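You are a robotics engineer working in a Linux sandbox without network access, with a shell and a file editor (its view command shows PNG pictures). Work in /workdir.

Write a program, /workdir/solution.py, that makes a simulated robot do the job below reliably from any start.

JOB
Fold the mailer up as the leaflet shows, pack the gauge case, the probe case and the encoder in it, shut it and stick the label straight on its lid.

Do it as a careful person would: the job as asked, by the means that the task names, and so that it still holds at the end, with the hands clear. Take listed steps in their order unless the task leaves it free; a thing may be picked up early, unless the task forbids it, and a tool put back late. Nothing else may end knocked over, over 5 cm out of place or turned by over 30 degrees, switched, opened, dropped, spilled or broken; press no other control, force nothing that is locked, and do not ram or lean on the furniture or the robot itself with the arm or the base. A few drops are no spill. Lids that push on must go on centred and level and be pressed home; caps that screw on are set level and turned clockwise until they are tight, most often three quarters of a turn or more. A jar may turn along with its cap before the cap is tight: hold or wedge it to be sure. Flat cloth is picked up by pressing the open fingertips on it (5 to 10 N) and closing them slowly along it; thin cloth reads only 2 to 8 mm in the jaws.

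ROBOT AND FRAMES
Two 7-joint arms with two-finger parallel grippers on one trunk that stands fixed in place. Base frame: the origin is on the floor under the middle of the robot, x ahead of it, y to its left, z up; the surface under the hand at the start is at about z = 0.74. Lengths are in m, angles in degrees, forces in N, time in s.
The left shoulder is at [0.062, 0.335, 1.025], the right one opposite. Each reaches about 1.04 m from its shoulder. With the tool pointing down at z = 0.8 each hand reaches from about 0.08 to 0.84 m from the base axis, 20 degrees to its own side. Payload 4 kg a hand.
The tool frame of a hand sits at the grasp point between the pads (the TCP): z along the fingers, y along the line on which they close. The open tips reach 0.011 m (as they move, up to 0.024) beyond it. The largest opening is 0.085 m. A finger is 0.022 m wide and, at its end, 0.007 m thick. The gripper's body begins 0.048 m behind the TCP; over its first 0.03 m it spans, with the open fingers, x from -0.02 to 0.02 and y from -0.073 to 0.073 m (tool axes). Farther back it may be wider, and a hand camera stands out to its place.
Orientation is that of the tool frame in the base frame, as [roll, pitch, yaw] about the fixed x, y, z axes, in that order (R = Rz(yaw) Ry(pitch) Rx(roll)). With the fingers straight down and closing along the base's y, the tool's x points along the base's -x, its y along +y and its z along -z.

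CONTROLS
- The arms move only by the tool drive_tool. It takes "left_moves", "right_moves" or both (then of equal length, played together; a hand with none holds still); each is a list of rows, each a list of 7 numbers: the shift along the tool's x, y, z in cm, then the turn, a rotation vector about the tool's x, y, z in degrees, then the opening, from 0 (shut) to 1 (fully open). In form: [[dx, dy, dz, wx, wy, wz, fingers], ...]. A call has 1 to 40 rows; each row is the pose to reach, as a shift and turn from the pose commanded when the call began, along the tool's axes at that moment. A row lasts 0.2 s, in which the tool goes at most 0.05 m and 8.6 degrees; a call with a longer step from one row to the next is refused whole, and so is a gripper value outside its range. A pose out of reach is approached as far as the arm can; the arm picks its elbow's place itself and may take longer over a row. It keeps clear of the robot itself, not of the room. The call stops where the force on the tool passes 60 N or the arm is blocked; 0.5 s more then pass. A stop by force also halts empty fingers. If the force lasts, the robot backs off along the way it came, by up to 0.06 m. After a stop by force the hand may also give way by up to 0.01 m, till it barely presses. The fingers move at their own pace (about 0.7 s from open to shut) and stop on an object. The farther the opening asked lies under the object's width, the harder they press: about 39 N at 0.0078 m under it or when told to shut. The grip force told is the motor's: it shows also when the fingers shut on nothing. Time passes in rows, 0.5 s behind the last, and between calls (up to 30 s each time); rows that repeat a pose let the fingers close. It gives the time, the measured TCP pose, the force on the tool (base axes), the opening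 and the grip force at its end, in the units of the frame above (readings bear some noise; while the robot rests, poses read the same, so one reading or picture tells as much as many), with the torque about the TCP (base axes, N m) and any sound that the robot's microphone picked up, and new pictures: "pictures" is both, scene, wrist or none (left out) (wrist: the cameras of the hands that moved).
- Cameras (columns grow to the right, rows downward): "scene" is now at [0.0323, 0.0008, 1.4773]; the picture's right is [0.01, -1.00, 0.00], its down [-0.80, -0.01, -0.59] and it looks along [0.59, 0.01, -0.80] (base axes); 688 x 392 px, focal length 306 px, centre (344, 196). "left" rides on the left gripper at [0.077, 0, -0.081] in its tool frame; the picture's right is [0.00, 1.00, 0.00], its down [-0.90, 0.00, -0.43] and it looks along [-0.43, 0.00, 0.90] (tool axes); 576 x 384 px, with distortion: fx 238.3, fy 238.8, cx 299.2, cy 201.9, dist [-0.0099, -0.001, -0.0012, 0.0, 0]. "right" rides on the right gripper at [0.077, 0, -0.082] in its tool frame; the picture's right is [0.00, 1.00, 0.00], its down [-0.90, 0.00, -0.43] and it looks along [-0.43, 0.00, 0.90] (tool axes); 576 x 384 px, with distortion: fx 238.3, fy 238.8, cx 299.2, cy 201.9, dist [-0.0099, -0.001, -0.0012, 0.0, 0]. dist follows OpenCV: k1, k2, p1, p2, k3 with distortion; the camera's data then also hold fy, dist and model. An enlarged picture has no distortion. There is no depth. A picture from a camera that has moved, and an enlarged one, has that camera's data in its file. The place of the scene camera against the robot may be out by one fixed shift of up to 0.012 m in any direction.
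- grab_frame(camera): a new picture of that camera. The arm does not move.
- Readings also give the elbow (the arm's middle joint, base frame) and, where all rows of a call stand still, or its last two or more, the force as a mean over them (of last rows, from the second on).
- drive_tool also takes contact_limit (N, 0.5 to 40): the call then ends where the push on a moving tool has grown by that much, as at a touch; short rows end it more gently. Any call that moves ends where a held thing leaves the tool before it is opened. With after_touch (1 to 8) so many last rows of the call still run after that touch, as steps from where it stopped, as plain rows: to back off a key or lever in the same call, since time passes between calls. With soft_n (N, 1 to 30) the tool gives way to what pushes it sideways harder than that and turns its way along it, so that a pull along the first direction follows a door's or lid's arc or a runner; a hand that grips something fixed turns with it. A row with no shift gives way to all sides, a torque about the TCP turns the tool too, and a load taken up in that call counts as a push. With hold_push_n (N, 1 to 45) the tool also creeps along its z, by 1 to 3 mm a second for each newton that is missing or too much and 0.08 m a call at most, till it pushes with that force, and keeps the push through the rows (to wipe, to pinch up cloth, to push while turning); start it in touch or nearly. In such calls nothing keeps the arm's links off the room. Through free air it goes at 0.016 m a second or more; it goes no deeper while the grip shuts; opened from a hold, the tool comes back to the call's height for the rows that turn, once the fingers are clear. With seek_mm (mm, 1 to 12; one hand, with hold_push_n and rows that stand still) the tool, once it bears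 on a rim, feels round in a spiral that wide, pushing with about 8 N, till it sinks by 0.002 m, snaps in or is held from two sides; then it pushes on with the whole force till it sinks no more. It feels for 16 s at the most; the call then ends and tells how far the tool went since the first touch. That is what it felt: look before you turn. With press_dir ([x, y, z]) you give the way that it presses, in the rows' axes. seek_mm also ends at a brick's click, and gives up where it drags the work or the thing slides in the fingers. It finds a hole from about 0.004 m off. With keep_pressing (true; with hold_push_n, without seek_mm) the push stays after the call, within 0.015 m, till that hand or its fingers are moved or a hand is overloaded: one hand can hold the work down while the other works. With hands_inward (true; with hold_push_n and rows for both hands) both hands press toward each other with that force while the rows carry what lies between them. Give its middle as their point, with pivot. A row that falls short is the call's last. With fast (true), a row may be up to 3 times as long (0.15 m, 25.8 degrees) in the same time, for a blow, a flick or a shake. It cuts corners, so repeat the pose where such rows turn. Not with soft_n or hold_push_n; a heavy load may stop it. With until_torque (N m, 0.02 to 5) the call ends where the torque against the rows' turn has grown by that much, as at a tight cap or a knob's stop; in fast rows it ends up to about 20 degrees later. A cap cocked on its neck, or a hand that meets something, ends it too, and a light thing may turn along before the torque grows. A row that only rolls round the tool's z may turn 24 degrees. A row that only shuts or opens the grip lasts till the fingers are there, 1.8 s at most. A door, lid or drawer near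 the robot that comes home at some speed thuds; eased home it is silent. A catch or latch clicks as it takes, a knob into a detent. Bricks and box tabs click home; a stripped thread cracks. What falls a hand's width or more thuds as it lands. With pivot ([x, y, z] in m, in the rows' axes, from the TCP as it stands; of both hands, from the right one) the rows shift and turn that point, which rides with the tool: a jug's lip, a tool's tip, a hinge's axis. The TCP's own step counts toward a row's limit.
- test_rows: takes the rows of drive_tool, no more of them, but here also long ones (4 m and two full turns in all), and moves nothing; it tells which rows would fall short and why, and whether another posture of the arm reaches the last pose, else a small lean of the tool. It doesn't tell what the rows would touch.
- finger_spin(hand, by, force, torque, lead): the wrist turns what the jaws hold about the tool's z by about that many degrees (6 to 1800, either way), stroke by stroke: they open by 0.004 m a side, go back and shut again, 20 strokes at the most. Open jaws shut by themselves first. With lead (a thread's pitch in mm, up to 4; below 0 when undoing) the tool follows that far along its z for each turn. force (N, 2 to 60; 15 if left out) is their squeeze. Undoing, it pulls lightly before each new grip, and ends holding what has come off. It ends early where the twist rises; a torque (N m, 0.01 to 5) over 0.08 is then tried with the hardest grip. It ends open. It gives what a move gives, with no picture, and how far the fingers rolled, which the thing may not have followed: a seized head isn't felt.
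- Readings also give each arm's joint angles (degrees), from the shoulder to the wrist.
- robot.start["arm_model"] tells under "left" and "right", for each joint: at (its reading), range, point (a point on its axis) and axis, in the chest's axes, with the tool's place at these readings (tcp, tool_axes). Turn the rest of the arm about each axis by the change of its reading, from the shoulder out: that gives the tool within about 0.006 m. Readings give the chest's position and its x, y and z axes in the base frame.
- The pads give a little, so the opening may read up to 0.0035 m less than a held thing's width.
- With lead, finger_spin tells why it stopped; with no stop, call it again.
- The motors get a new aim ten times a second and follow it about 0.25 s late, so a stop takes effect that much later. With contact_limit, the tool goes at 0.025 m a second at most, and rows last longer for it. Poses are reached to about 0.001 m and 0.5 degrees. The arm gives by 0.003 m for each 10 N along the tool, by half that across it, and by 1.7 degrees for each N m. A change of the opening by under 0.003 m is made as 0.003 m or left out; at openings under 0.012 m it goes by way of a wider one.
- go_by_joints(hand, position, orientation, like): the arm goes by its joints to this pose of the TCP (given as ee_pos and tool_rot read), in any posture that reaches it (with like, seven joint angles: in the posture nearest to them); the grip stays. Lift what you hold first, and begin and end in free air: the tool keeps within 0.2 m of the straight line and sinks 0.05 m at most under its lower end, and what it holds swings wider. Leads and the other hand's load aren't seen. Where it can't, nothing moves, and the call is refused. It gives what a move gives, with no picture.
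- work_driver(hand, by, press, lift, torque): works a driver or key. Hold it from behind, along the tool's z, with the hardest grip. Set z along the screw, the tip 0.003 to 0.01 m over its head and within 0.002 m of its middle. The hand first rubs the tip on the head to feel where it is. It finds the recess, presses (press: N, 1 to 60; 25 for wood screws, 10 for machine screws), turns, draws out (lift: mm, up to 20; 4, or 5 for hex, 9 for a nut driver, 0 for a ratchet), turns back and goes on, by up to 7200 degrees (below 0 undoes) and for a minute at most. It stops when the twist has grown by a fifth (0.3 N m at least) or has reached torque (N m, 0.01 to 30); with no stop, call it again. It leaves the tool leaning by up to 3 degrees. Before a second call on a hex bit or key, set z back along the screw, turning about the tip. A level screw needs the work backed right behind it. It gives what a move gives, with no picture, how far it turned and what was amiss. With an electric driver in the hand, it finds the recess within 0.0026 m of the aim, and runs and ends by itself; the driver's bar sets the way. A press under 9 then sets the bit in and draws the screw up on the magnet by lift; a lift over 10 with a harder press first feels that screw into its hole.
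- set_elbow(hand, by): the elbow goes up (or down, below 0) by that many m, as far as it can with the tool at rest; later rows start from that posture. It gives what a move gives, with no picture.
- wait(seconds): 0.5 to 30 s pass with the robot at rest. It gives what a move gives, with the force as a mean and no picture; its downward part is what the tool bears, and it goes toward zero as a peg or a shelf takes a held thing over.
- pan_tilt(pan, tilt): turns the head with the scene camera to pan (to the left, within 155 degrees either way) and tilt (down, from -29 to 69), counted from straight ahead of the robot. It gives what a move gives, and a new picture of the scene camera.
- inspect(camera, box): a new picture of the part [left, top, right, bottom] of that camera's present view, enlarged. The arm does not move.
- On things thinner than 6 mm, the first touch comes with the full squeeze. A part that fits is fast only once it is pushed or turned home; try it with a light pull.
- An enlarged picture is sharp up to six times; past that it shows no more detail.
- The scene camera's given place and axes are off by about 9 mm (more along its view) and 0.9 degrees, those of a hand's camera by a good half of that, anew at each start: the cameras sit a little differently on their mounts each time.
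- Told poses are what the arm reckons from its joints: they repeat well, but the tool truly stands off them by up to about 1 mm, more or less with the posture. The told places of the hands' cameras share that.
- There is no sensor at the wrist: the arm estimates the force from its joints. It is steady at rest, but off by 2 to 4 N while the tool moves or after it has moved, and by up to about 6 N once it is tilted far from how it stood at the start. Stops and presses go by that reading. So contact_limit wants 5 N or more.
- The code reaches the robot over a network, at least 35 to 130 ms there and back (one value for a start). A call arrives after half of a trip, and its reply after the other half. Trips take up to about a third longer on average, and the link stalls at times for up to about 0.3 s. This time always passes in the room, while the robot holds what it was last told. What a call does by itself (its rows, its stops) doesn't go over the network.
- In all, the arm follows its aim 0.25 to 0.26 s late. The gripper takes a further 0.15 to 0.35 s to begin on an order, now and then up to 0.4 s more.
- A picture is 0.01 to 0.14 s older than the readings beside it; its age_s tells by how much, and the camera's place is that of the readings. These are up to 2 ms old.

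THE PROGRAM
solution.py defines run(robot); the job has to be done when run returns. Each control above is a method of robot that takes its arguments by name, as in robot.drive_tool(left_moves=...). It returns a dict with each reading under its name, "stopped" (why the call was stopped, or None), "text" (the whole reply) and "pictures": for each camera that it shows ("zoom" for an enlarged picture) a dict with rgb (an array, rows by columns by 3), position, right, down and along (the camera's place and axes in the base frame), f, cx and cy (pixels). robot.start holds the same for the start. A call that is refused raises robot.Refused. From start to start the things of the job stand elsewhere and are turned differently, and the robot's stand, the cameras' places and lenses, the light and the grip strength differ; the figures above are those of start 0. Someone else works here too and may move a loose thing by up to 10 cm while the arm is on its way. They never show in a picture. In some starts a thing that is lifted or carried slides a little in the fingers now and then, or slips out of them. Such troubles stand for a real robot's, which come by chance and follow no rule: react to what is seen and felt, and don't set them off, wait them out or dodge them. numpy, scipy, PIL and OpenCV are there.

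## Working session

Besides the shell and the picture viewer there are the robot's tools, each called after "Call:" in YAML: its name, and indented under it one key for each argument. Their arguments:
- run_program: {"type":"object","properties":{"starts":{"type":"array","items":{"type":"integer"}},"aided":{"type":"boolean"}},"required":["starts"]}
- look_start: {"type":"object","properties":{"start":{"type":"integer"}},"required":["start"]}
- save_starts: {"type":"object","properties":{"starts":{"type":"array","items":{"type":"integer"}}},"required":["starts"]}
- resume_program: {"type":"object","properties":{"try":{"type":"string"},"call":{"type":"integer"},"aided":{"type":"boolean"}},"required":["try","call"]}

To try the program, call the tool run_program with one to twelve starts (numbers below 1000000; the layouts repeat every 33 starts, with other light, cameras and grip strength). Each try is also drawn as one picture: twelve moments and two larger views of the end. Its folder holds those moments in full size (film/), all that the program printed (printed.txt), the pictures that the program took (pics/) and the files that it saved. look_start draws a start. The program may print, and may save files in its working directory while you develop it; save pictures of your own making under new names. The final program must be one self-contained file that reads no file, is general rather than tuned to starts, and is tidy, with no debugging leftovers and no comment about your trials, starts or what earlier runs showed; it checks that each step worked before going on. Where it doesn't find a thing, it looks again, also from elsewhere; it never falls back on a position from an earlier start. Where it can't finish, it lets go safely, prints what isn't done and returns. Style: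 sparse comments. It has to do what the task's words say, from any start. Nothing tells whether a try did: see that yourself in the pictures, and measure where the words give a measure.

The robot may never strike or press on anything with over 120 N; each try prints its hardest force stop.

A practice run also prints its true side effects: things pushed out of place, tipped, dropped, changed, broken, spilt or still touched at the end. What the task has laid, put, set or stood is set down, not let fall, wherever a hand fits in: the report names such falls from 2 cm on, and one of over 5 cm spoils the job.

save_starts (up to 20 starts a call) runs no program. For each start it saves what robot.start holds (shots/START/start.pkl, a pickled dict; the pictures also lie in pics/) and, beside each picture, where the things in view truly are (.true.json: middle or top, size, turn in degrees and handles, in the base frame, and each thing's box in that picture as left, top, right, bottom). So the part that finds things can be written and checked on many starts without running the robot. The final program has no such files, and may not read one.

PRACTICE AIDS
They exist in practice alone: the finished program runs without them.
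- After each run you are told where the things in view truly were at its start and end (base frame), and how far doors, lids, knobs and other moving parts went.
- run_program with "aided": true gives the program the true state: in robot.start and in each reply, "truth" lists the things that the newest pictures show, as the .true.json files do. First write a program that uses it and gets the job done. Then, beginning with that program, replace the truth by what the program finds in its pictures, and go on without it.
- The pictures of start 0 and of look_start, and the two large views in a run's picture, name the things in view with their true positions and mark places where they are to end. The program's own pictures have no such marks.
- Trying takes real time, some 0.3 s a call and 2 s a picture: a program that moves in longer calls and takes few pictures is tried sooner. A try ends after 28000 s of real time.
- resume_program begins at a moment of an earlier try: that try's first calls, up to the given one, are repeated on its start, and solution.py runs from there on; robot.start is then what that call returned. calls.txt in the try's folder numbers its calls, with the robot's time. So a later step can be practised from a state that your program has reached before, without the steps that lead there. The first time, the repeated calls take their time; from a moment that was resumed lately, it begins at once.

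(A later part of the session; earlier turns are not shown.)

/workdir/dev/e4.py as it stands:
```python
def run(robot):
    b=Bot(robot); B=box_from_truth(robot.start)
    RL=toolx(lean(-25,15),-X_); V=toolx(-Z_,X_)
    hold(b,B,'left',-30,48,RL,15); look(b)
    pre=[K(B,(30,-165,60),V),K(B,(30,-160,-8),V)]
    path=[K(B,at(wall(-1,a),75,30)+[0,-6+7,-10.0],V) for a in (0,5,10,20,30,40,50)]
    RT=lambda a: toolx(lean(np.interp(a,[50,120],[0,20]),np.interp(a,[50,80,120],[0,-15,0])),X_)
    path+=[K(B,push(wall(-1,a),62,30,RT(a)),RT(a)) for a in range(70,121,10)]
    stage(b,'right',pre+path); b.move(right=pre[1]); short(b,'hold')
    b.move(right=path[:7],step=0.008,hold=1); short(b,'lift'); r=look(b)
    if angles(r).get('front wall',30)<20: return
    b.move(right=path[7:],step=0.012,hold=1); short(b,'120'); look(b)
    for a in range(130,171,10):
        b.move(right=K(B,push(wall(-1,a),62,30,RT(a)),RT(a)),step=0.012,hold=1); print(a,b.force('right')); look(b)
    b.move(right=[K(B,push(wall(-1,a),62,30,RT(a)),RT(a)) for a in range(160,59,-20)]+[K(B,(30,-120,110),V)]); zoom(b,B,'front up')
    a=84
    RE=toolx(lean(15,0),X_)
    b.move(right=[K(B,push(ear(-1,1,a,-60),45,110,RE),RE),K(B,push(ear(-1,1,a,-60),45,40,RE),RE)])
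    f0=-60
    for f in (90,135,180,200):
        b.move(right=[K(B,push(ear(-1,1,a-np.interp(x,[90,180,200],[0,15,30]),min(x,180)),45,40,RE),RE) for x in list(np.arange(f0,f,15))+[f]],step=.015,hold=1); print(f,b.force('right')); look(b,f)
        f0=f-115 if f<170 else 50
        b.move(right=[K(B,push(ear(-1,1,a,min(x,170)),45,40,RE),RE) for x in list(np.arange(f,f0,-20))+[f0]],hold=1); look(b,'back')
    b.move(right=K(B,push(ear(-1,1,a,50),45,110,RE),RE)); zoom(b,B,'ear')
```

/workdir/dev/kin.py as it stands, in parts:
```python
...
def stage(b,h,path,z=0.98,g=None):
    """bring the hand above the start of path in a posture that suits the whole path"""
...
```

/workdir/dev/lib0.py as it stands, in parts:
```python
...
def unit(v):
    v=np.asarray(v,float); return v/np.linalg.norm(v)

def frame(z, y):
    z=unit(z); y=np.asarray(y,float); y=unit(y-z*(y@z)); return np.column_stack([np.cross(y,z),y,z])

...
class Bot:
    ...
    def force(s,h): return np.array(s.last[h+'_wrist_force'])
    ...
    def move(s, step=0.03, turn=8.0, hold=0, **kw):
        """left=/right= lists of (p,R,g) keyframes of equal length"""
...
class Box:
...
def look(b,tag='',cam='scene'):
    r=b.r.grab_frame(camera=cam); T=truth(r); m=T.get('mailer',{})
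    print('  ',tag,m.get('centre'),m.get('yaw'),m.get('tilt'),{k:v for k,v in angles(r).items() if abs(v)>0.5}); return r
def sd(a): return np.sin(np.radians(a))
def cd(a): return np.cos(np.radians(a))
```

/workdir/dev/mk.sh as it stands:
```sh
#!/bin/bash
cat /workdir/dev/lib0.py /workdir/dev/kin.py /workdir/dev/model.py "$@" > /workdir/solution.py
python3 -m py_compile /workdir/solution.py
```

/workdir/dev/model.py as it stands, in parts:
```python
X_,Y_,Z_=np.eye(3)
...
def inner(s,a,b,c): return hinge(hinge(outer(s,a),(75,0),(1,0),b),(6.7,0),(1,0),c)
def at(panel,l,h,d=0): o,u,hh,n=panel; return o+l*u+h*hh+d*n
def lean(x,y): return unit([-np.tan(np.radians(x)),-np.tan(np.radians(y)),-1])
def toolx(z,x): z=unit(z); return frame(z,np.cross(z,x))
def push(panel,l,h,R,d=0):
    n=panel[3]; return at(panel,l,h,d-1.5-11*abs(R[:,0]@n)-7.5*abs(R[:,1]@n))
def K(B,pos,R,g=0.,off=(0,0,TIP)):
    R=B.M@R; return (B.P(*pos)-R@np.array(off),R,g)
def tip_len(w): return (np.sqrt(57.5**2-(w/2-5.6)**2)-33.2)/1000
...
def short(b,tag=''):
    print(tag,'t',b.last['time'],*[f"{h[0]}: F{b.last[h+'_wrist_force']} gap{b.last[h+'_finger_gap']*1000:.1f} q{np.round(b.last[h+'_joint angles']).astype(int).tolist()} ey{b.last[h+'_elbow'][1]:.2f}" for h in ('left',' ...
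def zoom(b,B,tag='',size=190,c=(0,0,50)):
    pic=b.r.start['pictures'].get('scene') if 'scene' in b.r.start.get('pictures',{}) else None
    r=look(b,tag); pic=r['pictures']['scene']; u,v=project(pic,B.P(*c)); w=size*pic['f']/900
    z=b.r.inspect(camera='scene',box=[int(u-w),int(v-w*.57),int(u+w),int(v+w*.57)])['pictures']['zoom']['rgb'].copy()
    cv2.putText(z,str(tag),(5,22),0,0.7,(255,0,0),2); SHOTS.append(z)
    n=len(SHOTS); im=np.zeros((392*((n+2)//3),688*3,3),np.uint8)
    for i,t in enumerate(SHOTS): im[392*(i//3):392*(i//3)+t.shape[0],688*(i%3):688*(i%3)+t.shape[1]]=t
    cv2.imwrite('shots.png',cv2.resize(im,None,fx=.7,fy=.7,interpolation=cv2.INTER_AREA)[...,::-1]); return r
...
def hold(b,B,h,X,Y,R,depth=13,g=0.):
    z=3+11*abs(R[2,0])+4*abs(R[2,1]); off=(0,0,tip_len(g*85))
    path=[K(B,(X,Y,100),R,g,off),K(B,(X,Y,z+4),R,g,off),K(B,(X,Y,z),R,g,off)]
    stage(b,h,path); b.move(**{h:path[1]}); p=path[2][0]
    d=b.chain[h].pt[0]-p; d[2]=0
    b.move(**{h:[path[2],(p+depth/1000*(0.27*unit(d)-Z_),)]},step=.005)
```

Call:
run_program:
  starts: [9]
  aided: true

```text
start 9: the program ran to its end; ended at 42 s after 12 calls; force stops 0; side effects: pk mailer is still touched; picture: runs/010_start9/film.png
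truly, at the start (base frame, m): mailer middle [0.535, 0.012, 0.741], turned -88.0 degrees; gauge case middle [0.569, 0.414, 0.748], turned -107.0 degrees; mailer inside top [0.539, 0.012, 0.743], turned -88.0 degrees; probe case middle [0.703, 0.259, 0.748], turned -161.0 degrees; encoder middle [0.857, 0.192, 0.748], turned 159.0 degrees; label middle [0.756, -0.344, 0.815], turned -51.0 degrees; mailer right front ear middle [0.438, -0.128, 0.741], turned to -0.0 degrees (shut 90.0, open 0.0); mailer left front ear middle [0.427, 0.142, 0.741], turned to -0.0 degrees (shut 90.0, open 0.0); mailer right wall top middle [0.543, -0.175, 0.741], turned to 0.0 degrees (shut 90.0, open 0.0); mailer right outer wall middle [0.541, -0.134, 0.741], turned to -0.0 degrees (shut 90.0, open 0.0); mailer right inner wall middle [0.545, -0.215, 0.741], turned to 0.0 degrees (shut 90.0, open 0.0); mailer left wall top middle [0.527, 0.198, 0.741], turned to 0.0 degrees (shut 90.0, open 0.0); mailer left inner wall middle [0.525, 0.239, 0.741], turned to 0.0 degrees (shut 90.0, open 0.0); mailer left outer wall middle [0.529, 0.157, 0.741], turned to -0.0 degrees (shut 90.0, open 0.0); mailer front wall middle [0.431, 0.007, 0.741], turned to 0.0 degrees (shut 90.0, open 0.0); mailer right back ear middle [0.643, -0.119, 0.741], turned to 0.0 degrees (shut 90.0, open 0.0)
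truly, at the end (base frame, m): mailer middle [0.542, 0.012, 0.741], turned -86.0 degrees; gauge case middle [0.569, 0.414, 0.748], turned -107.0 degrees; mailer inside top [0.546, 0.012, 0.743], turned -86.0 degrees; probe case middle [0.703, 0.259, 0.748], turned -161.0 degrees; encoder middle [0.857, 0.192, 0.748], turned 159.0 degrees; label middle [0.756, -0.344, 0.815], turned -51.0 degrees; mailer back wall middle [0.646, 0.019, 0.742], turned to 0.0 degrees (shut 90.0, open 0.0); mailer front wall middle [0.439, 0.005, 0.742], turned to 0.2 degrees (shut 90.0, open 0.0); mailer left back ear middle [0.635, 0.154, 0.742], turned to 0.0 degrees (shut 90.0, open 0.0); mailer left outer wall middle [0.532, 0.158, 0.742], turned to 0.0 degrees (shut 90.0, open 0.0); mailer right front ear middle [0.449, -0.13, 0.742], turned to 0.1 degrees (shut 90.0, open 0.0); mailer left wall top middle [0.529, 0.198, 0.742], turned to 0.0 degrees (shut 90.0, open 0.0); mailer lid middle [0.748, 0.027, 0.742], turned to -0.0 degrees (shut 90.0, open 0.0); mailer left front ear middle [0.43, 0.139, 0.742], turned to 0.0 degrees (shut 90.0, open 0.0); mailer left lid wing middle [0.74, 0.152, 0.742], turned to 0.0 degrees (shut 90.0, open 0.0); mailer right back ear middle [0.654, -0.115, 0.742], turned to 0.0 degrees (shut 90.0, open 0.0)
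truly, parts that move: mailer right front ear turns from 90 (shut) to 0 (open) degrees: -0 at the start, -0 to 0.1 on the way, 0.1 at the end; mailer left front ear turns from 90 (shut) to 0 (open) degrees: -0 at the start, -0 to -0 on the way, 0 at the end; mailer right wall top turns from 90 (shut) to 0 (open) degrees: 0 at the start, 0 to 0 on the way, 0 at the end; mailer right outer wall turns from 90 (shut) to 0 (open) degrees: -0 at the start, -0 to 0.1 on the way, 0.1 at the end; mailer right inner wall turns from 90 (shut) to 0 (open) degrees: 0 at the start, 0 to 0 on the way, 0 at the end; mailer left wall top turns from 90 (shut) to 0 (open) degrees: 0 at the start, 0 to 0 on the way, 0 at the end; mailer left inner wall turns from 90 (shut) to 0 (open) degrees: 0 at the start, 0 to 0 on the way, -0 at the end; mailer left outer wall turns from 90 (shut) to 0 (open) degrees: -0 at the start, -0 to -0 on the way, 0 at the end
  stage left best 0.00 now 36.16 [[6, 48, -19, 55, -14, 83, -113], [5, 62, -18, 67, -13, 59, -103]]
    [0.535, 0.012, 0.741] -88.0 0 {}
  stage right best 0.11 now 15.02 [[23, 24, -31, 93, 13, 67, -144], [-1, 48, -41, 97, 20, 36, -130]]
hold t 38.0 l: F[-1.4, 0.5, 21.5] gap0.0 q[6, 61, -16, 68, -16, 58, -101] ey0.30 r: F[-0.5, -1.4, 1.3] gap0.0 q[31, 44, -19, 107, 24, 33, -154] ey-0.18 
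lift t 41.4 l: F[4.1, 0.8, 19.3] gap0.0 q[6, 61, -16, 68, -16, 58, -101] ey0.30 r: F[-1.2, 0.8, -0.7] gap0.0 q[25, 42, -23, 98, 22, 45, -146] ey-0.22 
    [0.542, 0.012, 0.741] -86.0 0 {}
```

```bash
cd /workdir
python3 - <<'EOF'
s=open('dev/e4.py').read()
s=s.replace("V=toolx(-Z_,X_)","V=toolx(-Z_,-Y_)").replace("[0,-6+7,-10.0]","[0,-11+5,-10.0]").replace("np.interp(a,[50,80,120],[0,-15,0])),X_)","np.interp(a,[50,80,120],[0,-12,0])),-Y_)").replace("RE=toolx(lean(15,0),X_)","RE=toolx(lean(15,0),-Y_)")
open('dev/e4.py','w').write(s)
EOF
dev/mk.sh dev/e4.py
```

```text
(no output)
```

Call:
run_program:
  starts: [9]
  aided: true

```text
start 9: the program ran to its end; ended at 66 s after 45 calls; force stops 0; side effects: pk mailer is still touched; picture: runs/011_start9/film.png
truly, at the start (base frame, m): mailer middle [0.535, 0.012, 0.741], turned -88.0 degrees; gauge case middle [0.569, 0.414, 0.748], turned -107.0 degrees; mailer inside top [0.539, 0.012, 0.743], turned -88.0 degrees; probe case middle [0.703, 0.259, 0.748], turned -161.0 degrees; encoder middle [0.857, 0.192, 0.748], turned 159.0 degrees; label middle [0.756, -0.344, 0.815], turned -51.0 degrees; mailer right front ear middle [0.438, -0.128, 0.741], turned to -0.0 degrees (shut 90.0, open 0.0); mailer left front ear middle [0.427, 0.142, 0.741], turned to -0.0 degrees (shut 90.0, open 0.0); mailer right wall top middle [0.543, -0.175, 0.741], turned to 0.0 degrees (shut 90.0, open 0.0); mailer right outer wall middle [0.541, -0.134, 0.741], turned to -0.0 degrees (shut 90.0, open 0.0); mailer right inner wall middle [0.545, -0.215, 0.741], turned to 0.0 degrees (shut 90.0, open 0.0); mailer left wall top middle [0.527, 0.198, 0.741], turned to 0.0 degrees (shut 90.0, open 0.0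); mailer left inner wall middle [0.525, 0.239, 0.741], turned to 0.0 degrees (shut 90.0, open 0.0); mailer left outer wall middle [0.529, 0.157, 0.741], turned to -0.0 degrees (shut 90.0, open 0.0); mailer front wall middle [0.431, 0.007, 0.741], turned to 0.0 degrees (shut 90.0, open 0.0); mailer right back ear middle [0.643, -0.119, 0.741], turned to 0.0 degrees (shut 90.0, open 0.0)
truly, at the end (base frame, m): mailer middle [0.534, 0.013, 0.741], turned -88.0 degrees; gauge case middle [0.569, 0.414, 0.748], turned -107.0 degrees; mailer inside top [0.538, 0.013, 0.743], turned -88.0 degrees; probe case middle [0.703, 0.259, 0.748], turned -161.0 degrees; encoder middle [0.857, 0.192, 0.748], turned 159.0 degrees; label middle [0.756, -0.344, 0.815], turned -51.0 degrees; mailer back wall middle [0.638, 0.017, 0.741], turned to 0.0 degrees (shut 90.0, open 0.0); mailer right front ear middle [0.487, -0.091, 0.786], turned to 96.2 degrees (shut 90.0, open 0.0); mailer left back ear middle [0.631, 0.152, 0.742], turned to 0.1 degrees (shut 90.0, open 0.0); mailer left outer wall middle [0.528, 0.158, 0.742], turned to 0.3 degrees (shut 90.0, open 0.0); mailer front wall middle [0.455, 0.009, 0.776], turned to 69.3 degrees (shut 90.0, open 0.0); mailer right outer wall middle [0.54, -0.133, 0.742], turned to 0.3 degrees (shut 90.0, open 0.0); mailer right wall top middle [0.542, -0.174, 0.742], turned to -0.0 degrees (shut 90.0, open 0.0); mailer left wall top middle [0.527, 0.199, 0.742], turned to -0.0 degrees (shut 90.0, open 0.0); mailer lid middle [0.741, 0.021, 0.742], turned to -0.0 degrees (shut 90.0, open 0.0); mailer right inner wall middle [0.543, -0.214, 0.742], turned to -0.0 degrees (shut 90.0, open 0.0)
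truly, parts that move: mailer right front ear turns from 90 (shut) to 0 (open) degrees: -0 at the start, -76.6 to 172 on the way, 96.2 at the end; mailer left front ear turns from 90 (shut) to 0 (open) degrees: -0 at the start, -76.6 to -0 on the way, -4.6 at the end; mailer right wall top turns from 90 (shut) to 0 (open) degrees: 0 at the start, 0 to 0 on the way, -0 at the end; mailer right outer wall turns from 90 (shut) to 0 (open) degrees: -0 at the start, -0 to 0.5 on the way, 0.3 at the end; mailer right inner wall turns from 90 (shut) to 0 (open) degrees: 0 at the start, 0 to 0 on the way, -0 at the end; mailer left wall top turns from 90 (shut) to 0 (open) degrees: 0 at the start, 0 to 0 on the way, -0 at the end; mailer left inner wall turns from 90 (shut) to 0 (open) degrees: 0 at the start, 0 to 0 on the way, 0 at the end; mailer left outer wall turns from 90 (shut) to 0 (open) degrees: -0 at the start, -0 to 0.6 on the way, 0.3 at the end
  stage left best 0.00 now 36.16 [[6, 48, -19, 55, -14, 83, -113], [5, 62, -18, 67, -13, 59, -103]]
    [0.535, 0.012, 0.741] -88.0 0 {}
  stage right best 0.03 now 0.03 [[17, 26, -40, 92, 18, 68, 121], [-3, 49, -46, 98, 26, 37, 134]]
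hold t 23.7 l: F[-1.3, 0.6, 21.6] gap0.0 q[6, 61, -17, 68, -16, 59, -102] ey0.30 r: F[-0.1, 0.9, 2.1] gap0.0 q[24, 47, -30, 107, 37, 37, 105] ey-0.21 
lift t 26.9 l: F[3.1, -0.5, 19.2] gap0.0 q[6, 61, -17, 68, -15, 58, -101] ey0.30 r: F[-5.8, -3.1, 0.0] gap0.0 q[19, 44, -35, 99, 32, 48, 114] ey-0.24 
    [0.539, 0.011, 0.741] -87.0 0 {'front wall': 48.4, 'left outer wall': 0.6}
120 t 30.0 l: F[3.2, -0.8, 19.3] gap0.0 q[6, 61, -17, 68, -16, 58, -101] ey0.30 r: F[-5.3, -1.2, 0.2] gap0.0 q[-5, 50, -48, 98, 29, 37, 132] ey-0.36 
    [0.539, 0.011, 0.741] -87.0 0 {'front wall': 114.9, 'left outer wall': 0.6}
130 [-3.7 -0.6  1.2]
    [0.539, 0.011, 0.741] -87.0 0 {'front wall': 124.9}
140 [-6.1  1.3  2.5]
    [0.539, 0.011, 0.741] -87.0 0 {'front wall': 134.9, 'right front ear': -1.0, 'left front ear': -1.0}
150 [-9.2 -2.2  8.3]
    [0.539, 0.011, 0.741] -87.0 0 {'front wall': 142.9, 'right front ear': -16.3, 'left front ear': -16.3}
160 [-11.6  -3.5  12.3]
    [0.539, 0.011, 0.741] -87.0 0 {'front wall': 151.7, 'right front ear': -43.0, 'left front ear': -43.0}
170 [-12.2  -3.3  15.8]
    [0.539, 0.011, 0.741] -87.0 0 {'front wall': 161.1, 'right front ear': -76.6, 'left front ear': -76.6}
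   front up [0.539, 0.011, 0.741] -87.0 0 {'front wall': 86.1, 'right front ear': -36.3, 'left front ear': -36.3}
90 [ 0.1 -3.9  0.6]
   90 [0.539, 0.011, 0.741] -87.0 0 {'right front ear': 97.2, 'front wall': 91.8}
   back [0.539, 0.011, 0.741] -87.0 0 {'right front ear': 48.8, 'front wall': 86.6}
135 [ 2.  -1.7 -1.7]
   135 [0.539, 0.011, 0.741] -87.0 0 {'right front ear': 144.6, 'front wall': 81.9}
   back [0.539, 0.011, 0.741] -87.0 0 {'right front ear': 74.5, 'front wall': 81.9}
180 [ 7.2 -5.   4.9]
   180 [0.535, 0.013, 0.744] -88.0 2 {'right front ear': 172.0, 'back wall': 2.1, 'front wall': 65.3, 'left front ear': -24.3}
   back [0.535, 0.013, 0.741] -88.0 0 {'right front ear': 91.5, 'front wall': 78.2}
200 [ 1.1 -0.4  0.8]
   200 [0.534, 0.013, 0.741] -88.0 0 {'right front ear': 172.0, 'front wall': 48.1, 'left front ear': -4.6}
   back [0.534, 0.013, 0.741] -88.0 0 {'right front ear': 96.2, 'front wall': 69.2}
   ear [0.534, 0.013, 0.741] -88.0 0 {'right front ear': 96.2, 'front wall': 69.3}
```

```bash
cd /workdir
tail -3 runs/011_start9/calls.txt
cat > dev/roll.py <<'EOF'
def jaws(B,s,L,T,Y=0.):
    """tool pose with the inner corners of the jaw tips at L (leading) and T (trailing), given as (X,Z)"""
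    L=np.array([s*L[0],Y,L[1]]); T=np.array([s*T[0],Y,T[1]]); w=np.linalg.norm(T-L); y=-s*unit(T-L)
    R=frame(np.cross(-Y_,y),y); return K(B,(L+T)/2,R,min(1,w/85),(0,0,tip_len(min(w,85))))
def side_lift(b,B,h,s):
    Rt=lambda t: toolx(lean(s*t,0),-s*X_); V=Rt(0)
    pre=[K(B,(s*285,0,60),V),K(B,(s*285,0,8),V),K(B,(s*283,0,-1),V)]
    path=[K(B,at(inner(s,a*1.2,a*.8,a*.8),73,0)+[s*(11-5),0,-2.5-max(0,a-12)*.5],V) for a in (0,2,5,8,12,16,20,24)]
    more=[K(B,push(inner(s,a,f,f),l,0,Rt(t)),Rt(t)) for a,f,l,t in ((38,22,56,15),(50,26,50,15),(62,32,45,15),(75,38,45,15))]
    stage(b,h,pre+path+more); b.move(**{h:pre[1]}); b.move(**{h:pre[2:]+path},step=.006); short(b,'lift'); look(b)
    b.move(**{h:more},step=.012); look(b)
    b.move(**{h:more[::-1][1:]+[K(B,(s*260,0,150),V)]}); look(b)
def side_roll(b,B,h,s):
    path=[]
    def lead(panel,l,t,w):
        p=at(panel,l,0,-1.5); d=np.array([cd(t),-sd(t)]); n=panel[3]
        L=np.array([s*p[0],p[2]])+d*5*(s*n[0]*d[0]+n[2]*d[1]<0); return jaws(B,s,L,L+w*d)
    for a,f,l,t in ((20,12,50,20),(36,16,45,20),(55,24,42,20),(70,32,42,20),(82,38,42,22)):
        path.append(lead(inner(s,a,f,f),l,t,70))
    first=(path[0][0]+[0,0,.06],)+path[0][1:]
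    down=[]
    for g,zt in ((90,55),(75,52),(60,48),(45,42),(30,35),(15,30)):
        p=at(inner(s,90,90-g/2,90-g/2),47,0,-1.5); down.append(jaws(B,s,(s*p[0],p[2]),(110,zt)))
    down.append(jaws(B,s,(99,28),(111,28)))
    stage(b,h,[first]+path+down); b.move(**{h:path[0]}); b.move(**{h:path[1:]},step=.012); short(b,'over'); zoom(b,B,'over')
    for k in down:
        r=b.move(**{h:k},step=.008,hold=1); print(b.force(h),b.last[h+'_finger_gap'],r.get('sound')); look(b)
    r=b.move(**{h:(None,None,0.)},hold=4); print(r['text'][-200:]); zoom(b,B,'pinch')
    b.move(**{h:(None,None,.4)},hold=2); b.move(**{h:(b.cmd[h][0]+[0,0,.12],)}); zoom(b,B,'done')
EOF
cat > dev/e6.py <<'EOF'
def run(robot):
    print(list(robot.start))
    b=Bot(robot); B=Box((0.534,0.013),-87.8)
    b.move(left=(b.cmd['left'][0]+[0,0,.03],),right=(b.cmd['right'][0]+[0,0,.06],))
    hold(b,B,'left',-40,0,toolx(lean(-20,0),-X_),15)
    side_lift(b,B,'right',1); side_roll(b,B,'right',1)
EOF
dev/mk.sh dev/roll.py dev/e6.py
```

```text
43 66.0 s drive_tool
44 66.0 s grab_frame
45 66.1 s inspect
```

Call:
resume_program:
  try: "011_start9"
  call: 45
  aided: true

```text
start 9: the program ran to its end; ended at 122 s after 40 calls; force stops 0; side effects: pk mailer is still touched; picture: runs/012_start9/film.png
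truly, at the start (base frame, m): mailer middle [0.535, 0.012, 0.741], turned -88.0 degrees; gauge case middle [0.569, 0.414, 0.748], turned -107.0 degrees; mailer inside top [0.539, 0.012, 0.743], turned -88.0 degrees; probe case middle [0.703, 0.259, 0.748], turned -161.0 degrees; encoder middle [0.857, 0.192, 0.748], turned 159.0 degrees; label middle [0.756, -0.344, 0.815], turned -51.0 degrees; mailer right front ear middle [0.438, -0.128, 0.741], turned to -0.0 degrees (shut 90.0, open 0.0); mailer left front ear middle [0.427, 0.142, 0.741], turned to -0.0 degrees (shut 90.0, open 0.0); mailer right wall top middle [0.543, -0.175, 0.741], turned to 0.0 degrees (shut 90.0, open 0.0); mailer right outer wall middle [0.541, -0.134, 0.741], turned to -0.0 degrees (shut 90.0, open 0.0); mailer right inner wall middle [0.545, -0.215, 0.741], turned to 0.0 degrees (shut 90.0, open 0.0); mailer left wall top middle [0.527, 0.198, 0.741], turned to 0.0 degrees (shut 90.0, open 0.0); mailer left inner wall middle [0.525, 0.239, 0.741], turned to 0.0 degrees (shut 90.0, open 0.0); mailer left outer wall middle [0.529, 0.157, 0.741], turned to -0.0 degrees (shut 90.0, open 0.0); mailer front wall middle [0.431, 0.007, 0.741], turned to 0.0 degrees (shut 90.0, open 0.0); mailer right back ear middle [0.643, -0.119, 0.741], turned to 0.0 degrees (shut 90.0, open 0.0)
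truly, at the end (base frame, m): mailer middle [0.535, 0.012, 0.741], turned -88.0 degrees; gauge case middle [0.569, 0.414, 0.748], turned -107.0 degrees; mailer inside top [0.539, 0.012, 0.743], turned -88.0 degrees; probe case middle [0.703, 0.259, 0.748], turned -161.0 degrees; encoder middle [0.857, 0.192, 0.748], turned 159.0 degrees; label middle [0.756, -0.344, 0.815], turned -51.0 degrees; mailer front wall middle [0.459, 0.009, 0.777], turned to 73.9 degrees (shut 90.0, open 0.0); mailer left outer wall middle [0.53, 0.158, 0.742], turned to 0.3 degrees (shut 90.0, open 0.0); mailer left front ear middle [0.446, 0.143, 0.774], turned to -16.1 degrees (shut 90.0, open 0.0); mailer back wall middle [0.639, 0.016, 0.741], turned to 0.0 degrees (shut 90.0, open 0.0); mailer right front ear middle [0.492, -0.095, 0.785], turned to 89.7 degrees (shut 90.0, open 0.0); mailer left back ear middle [0.633, 0.151, 0.742], turned to 0.1 degrees (shut 90.0, open 0.0); mailer left wall top middle [0.528, 0.199, 0.742], turned to -0.0 degrees (shut 90.0, open 0.0); mailer right outer wall middle [0.541, -0.134, 0.743], turned to 1.9 degrees (shut 90.0, open 0.0); mailer left inner wall middle [0.527, 0.239, 0.742], turned to -0.0 degrees (shut 90.0, open 0.0); mailer right wall top middle [0.542, -0.174, 0.745], turned to 14.9 degrees (shut 90.0, open 0.0)
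truly, parts that move: mailer right front ear turns from 90 (shut) to 0 (open) degrees: -0 at the start, -76.6 to 172 on the way, 89.7 at the end; mailer left front ear turns from 90 (shut) to 0 (open) degrees: -0 at the start, -76.6 to -0 on the way, -16.1 at the end; mailer right wall top turns from 90 (shut) to 0 (open) degrees: 0 at the start, 0 to 43.1 on the way, 14.9 at the end; mailer right outer wall turns from 90 (shut) to 0 (open) degrees: -0 at the start, -0 to 19 on the way, 1.9 at the end; mailer right inner wall turns from 90 (shut) to 0 (open) degrees: 0 at the start, -1.7 to 13.9 on the way, -1.6 at the end; mailer left wall top turns from 90 (shut) to 0 (open) degrees: 0 at the start, 0 to 0 on the way, -0 at the end; mailer left inner wall turns from 90 (shut) to 0 (open) degrees: 0 at the start, 0 to 0 on the way, -0 at the end; mailer left outer wall turns from 90 (shut) to 0 (open) degrees: -0 at the start, -0 to 0.6 on the way, 0.3 at the end
top': 14.9}
    [0.535, 0.012, 0.741] -88.0 0 {'front wall': 73.5, 'left front ear': -15.6, 'right front ear': 96.2, 'right inner wall': -1.7, 'right wall top': 14.9}
  stage right best 0.09 now 0.50 [[-39, 46, -69, 83, 25, 71, 155], [4, 54, -42, 86, 41, 56, 125]]
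over t 104.4 l: F[-7.0, 1.7, 49.7] gap0.0 q[9, 48, -17, 97, -13, 28, -100] ey0.29 r: F[-0.6, -3.0, 0.3] gap70.7 q[-19, 56, -58, 93, 34, 47, 139] ey-0.45 
   over [0.535, 0.012, 0.741] -88.0 0 {'right front ear': 96.1, 'front wall': 73.7, 'right outer wall': 1.9, 'left front ear': -15.8, 'right wall top': 14.9, 'right inner wall': -1.7}
[-0.8 -1.7 -0.1] 0.0596 None
    [0.535, 0.012, 0.741] -88.0 0 {'right front ear': 96.1, 'front wall': 73.7, 'right outer wall': 1.9, 'left front ear': -15.9, 'right wall top': 14.9}
[-1.6 -0.4  0.5] 0.0556 None
    [0.535, 0.012, 0.741] -88.0 0 {'right front ear': 96.1, 'front wall': 73.7, 'right outer wall': 1.9, 'left front ear': -15.9, 'right wall top': 14.9}
[-0.3 -0.6  0.8] 0.0497 None
    [0.535, 0.012, 0.741] -88.0 0 {'right front ear': 96.1, 'right outer wall': 1.9, 'front wall': 73.8, 'right wall top': 14.9, 'left front ear': -15.9}
[-0.7 -0.8  0.3] 0.0425 None
    [0.535, 0.012, 0.741] -88.0 0 {'right front ear': 96.1, 'right outer wall': 1.9, 'front wall': 73.8, 'right wall top': 14.9, 'left front ear': -15.9}
[0.2 0.8 1. ] 0.0337 None
    [0.535, 0.012, 0.741] -88.0 0 {'right front ear': 96.1, 'right outer wall': 1.9, 'front wall': 73.8, 'right wall top': 14.9, 'left front ear': -16.0, 'right inner wall': -1.6}
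[-0.3  0.   0.3] 0.0216 None
    [0.535, 0.012, 0.741] -88.0 0 {'right front ear': 96.1, 'right outer wall': 1.9, 'front wall': 73.8, 'right wall top': 14.9, 'left front ear': -16.0, 'right inner wall': -1.6}
[0.1 0.1 0.3] 0.0115 None
    [0.535, 0.012, 0.741] -88.0 0 {'right front ear': 92.9, 'right outer wall': 1.9, 'front wall': 73.9, 'right wall top': 14.9, 'left front ear': -16.0, 'right inner wall': -1.6}

right joints allow a turn about the tool's z of: [360.0, -60.0]
chest position: [-0.0009, 0.0, 1.0248]
chest axes: [[1.0, 0.0, 0.001], [0.0, 1.0, 0.0], [-0.001, 0.0, 1.0]]
head pan, tilt: [0.6, 50.5]
   pinch [0.535, 0.012, 0.741] -88.0 0 {'right front ear': 89.0, 'right outer wall': 1.9, 'front wall': 73.9, 'right wall top': 14.9, 'left front ear': -16.0, 'right inner wall': -1.6}
   done [0.535, 0.012, 0.741] -88.0 0 {'front wall': 73.9, 'left front ear': -16.1, 'right front ear': 89.7, 'right outer wall': 1.9, 'right wall top': 14.9}
```

```bash
cd /workdir; ls; ls dev runs; cat dev/mk.sh; cat dev/lib0.py
```

```text
__pycache__
dev
pics
runs
shots
solution.py
start0
dev:
e1.py
e2.py
e3.py
e4.py
e5.py
e6.py
kin.py
lib0.py
mk.sh
model.py
roll.py

runs:
002_start0
003_start9
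004_start9
005_start9
006_start9
007_start9
008_start9
009_start9
010_start9
011_start9
012_start9
#!/bin/bash
cat /workdir/dev/lib0.py /workdir/dev/kin.py /workdir/dev/model.py "$@" > /workdir/solution.py
python3 -m py_compile /workdir/solution.py
import numpy as np, cv2, pickle
from scipy.spatial.transform import Rotation as Rot, Slerp

def unit(v):
    v=np.asarray(v,float); return v/np.linalg.norm(v)

def frame(z, y):
    z=unit(z); y=np.asarray(y,float); y=unit(y-z*(y@z)); return np.column_stack([np.cross(y,z),y,z])

def rpy(R): return Rot.from_matrix(R).as_euler('xyz',degrees=True)

class Bot:
    def __init__(s, robot):
        s.r=robot; s.last=robot.start; s.cmd={}; s.grip={}
        for h in ('left','right'):
            s.sync(h); s.grip[h]=float(np.clip(s.last[h+'_finger_gap']/0.085,0,1))
            if s.grip[h]<0.03: s.grip[h]=0.
    def pose(s,h):
        return np.array(s.last[h+'_ee_pos']), Rot.from_euler('xyz',s.last[h+'_tool_rot'],degrees=True).as_matrix()
    def sync(s,h): s.cmd[h]=s.pose(h)
    def force(s,h): return np.array(s.last[h+'_wrist_force'])
    def note(s,r):
        s.last={**s.last,**r}; return r
    def move(s, step=0.03, turn=8.0, hold=0, **kw):
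        """left=/right= lists of (p,R,g) keyframes of equal length"""
        keys={h:kw.pop(h) for h in ('left','right') if kw.get(h) is not None}
        kw.pop('left',None); kw.pop('right',None)
        keys={h:([k] if isinstance(k,tuple) else k) for h,k in keys.items()}
        n=len(next(iter(keys.values())))
        cur={h:(*s.cmd[h],s.grip[h]) for h in keys}
        rows={h:[] for h in keys}
        for i in range(n):
            m=1; tg={}
            for h in keys:
                k=tuple(keys[h][i])+(None,)*(3-len(keys[h][i]))
                tg[h]=tuple(c if v is None else v for v,c in zip(k,cur[h]))
                p,R,g=tg[h]
                m=max(m,int(np.ceil(np.linalg.norm(np.asarray(p)-cur[h][0])/step-1e-6)),int(np.ceil(np.degrees(Rot.from_matrix(cur[h][1].T@R).magnitude())/turn-1e-6)))
            for h in keys:
                p0,R0,g0=cur[h]; p,R,g=tg[h]; w=Rot.from_matrix(R0.T@R).as_rotvec()
                for j in range(1,m+1):
                    t=j/m; rows[h].append((p0+(np.asarray(p)-p0)*t, R0@Rot.from_rotvec(w*t).as_matrix(), g0+(g-g0)*t))
                cur[h]=(np.asarray(p,float),R,g)
        for h in rows: rows[h]+= [rows[h][-1]]*hold
        N=len(next(iter(rows.values())))
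        pics=kw.pop('pictures',None)
        for a in range(0,N,40):
            args={}
            for h in rows:
                p0,R0=s.cmd[h]
                args[h+'_moves']=[[*(R0.T@(p-p0)*100).tolist(),*Rot.from_matrix(R0.T@R).as_rotvec(degrees=True).tolist(),float(np.clip(g,0,1))] for p,R,g in rows[h][a:a+40]]
            if pics and a+40>=N: args['pictures']=pics
            r=s.note(s.r.drive_tool(**args,**kw))
            for h in rows:
                p,R,g=rows[h][min(a+40,N)-1]; s.cmd[h]=(p,R); s.grip[h]=g
                mp,mR=s.pose(h)
                if r['stopped'] or np.linalg.norm(mp-p)>0.028 or 'hold_push_n' in kw:
                    print('  !!',h,'stopped',r['stopped'],'err mm',np.round((mp-p)*1000,1)); s.sync(h)
            if r['stopped']: break
        return r
    def joints(s,h,p,R,like=None):
        kw={} if like is None else {'like':list(map(float,like))}
        r=s.note(s.r.go_by_joints(hand=h,position=[float(x) for x in p],orientation=rpy(R).tolist(),**kw)); s.sync(h); return r
    def show(s,tag=''):
        o=f"{tag} t={s.last['time']}"
        for h in ('left','right'):
            mp,mR=s.pose(h)
            o+=f" | {h[0]} p{np.round(mp*1000,1).tolist()} e{np.round((mp-s.cmd[h][0])*1000,1).tolist()} F{s.last[h+'_wrist_force']} gap{s.last[h+'_finger_gap']} q{np.round(s.last[h+'_joint angles']).astype(int).tolist()}"
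        print(o)
def truth(r): return {t['name']:t for t in r.get('truth',[])}
def angles(r): return {n[7:]:t['now'] for n,t in truth(r).items() if 'now' in t}
def project(pic,P):
    d=np.asarray(P,float)-pic['position']; z=d@pic['along']; x=d@pic['right']/z; y=d@pic['down']/z
    if 'dist' in pic and pic['dist'] is not None:
        k1,k2,p1,p2,k3=pic['dist']; r2=x*x+y*y; k=1+k1*r2+k2*r2**2+k3*r2**3
        x,y=x*k+2*p1*x*y+p2*(r2+2*x*x), y*k+p1*(r2+2*y*y)+2*p2*x*y
    return np.stack([pic['cx']+pic['f']*x, pic['cy']+pic.get('fy',pic['f'])*y],-1)
DOWN=frame([0,0,-1],[0,1,0])
def rz(d): return Rot.from_euler('z',d,degrees=True).as_matrix()
TIP=0.024
class Box:
    def __init__(s,c,yaw): s.c=np.array([c[0],c[1],0.74]); s.yaw=yaw; s.M=rz(yaw)
    def P(s,X,Y,Z): return s.c+s.M@np.array([X,Y,Z])/1000
    def D(s,*v): return s.M@np.array(v,float)
    def loc(s,p): return s.M.T@(np.asarray(p)-s.c)*1000
    def tip(s,pos,z,y,g=0.,off=(0,0,TIP)):
        R=frame(s.D(*z),s.D(*y)); return (s.P(*pos)-R@np.array(off),R,g)
def box_from_truth(r):
    T=truth(r); m=T['mailer']; a=m['yaw']
    if 'mailer right inner wall' in T and 'mailer left inner wall' in T and abs(T['mailer right outer wall']['now'])<2 and abs(T['mailer left outer wall']['now'])<2:
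        v=np.array(T['mailer right inner wall']['pivot'])-T['mailer left inner wall']['pivot']; a=np.degrees(np.arctan2(v[1],v[0]))
    return Box(m['centre'],a)
def look(b,tag='',cam='scene'):
    r=b.r.grab_frame(camera=cam); T=truth(r); m=T.get('mailer',{})
    print('  ',tag,m.get('centre'),m.get('yaw'),m.get('tilt'),{k:v for k,v in angles(r).items() if abs(v)>0.5}); return r
def sd(a): return np.sin(np.radians(a))
def cd(a): return np.cos(np.radians(a))
```

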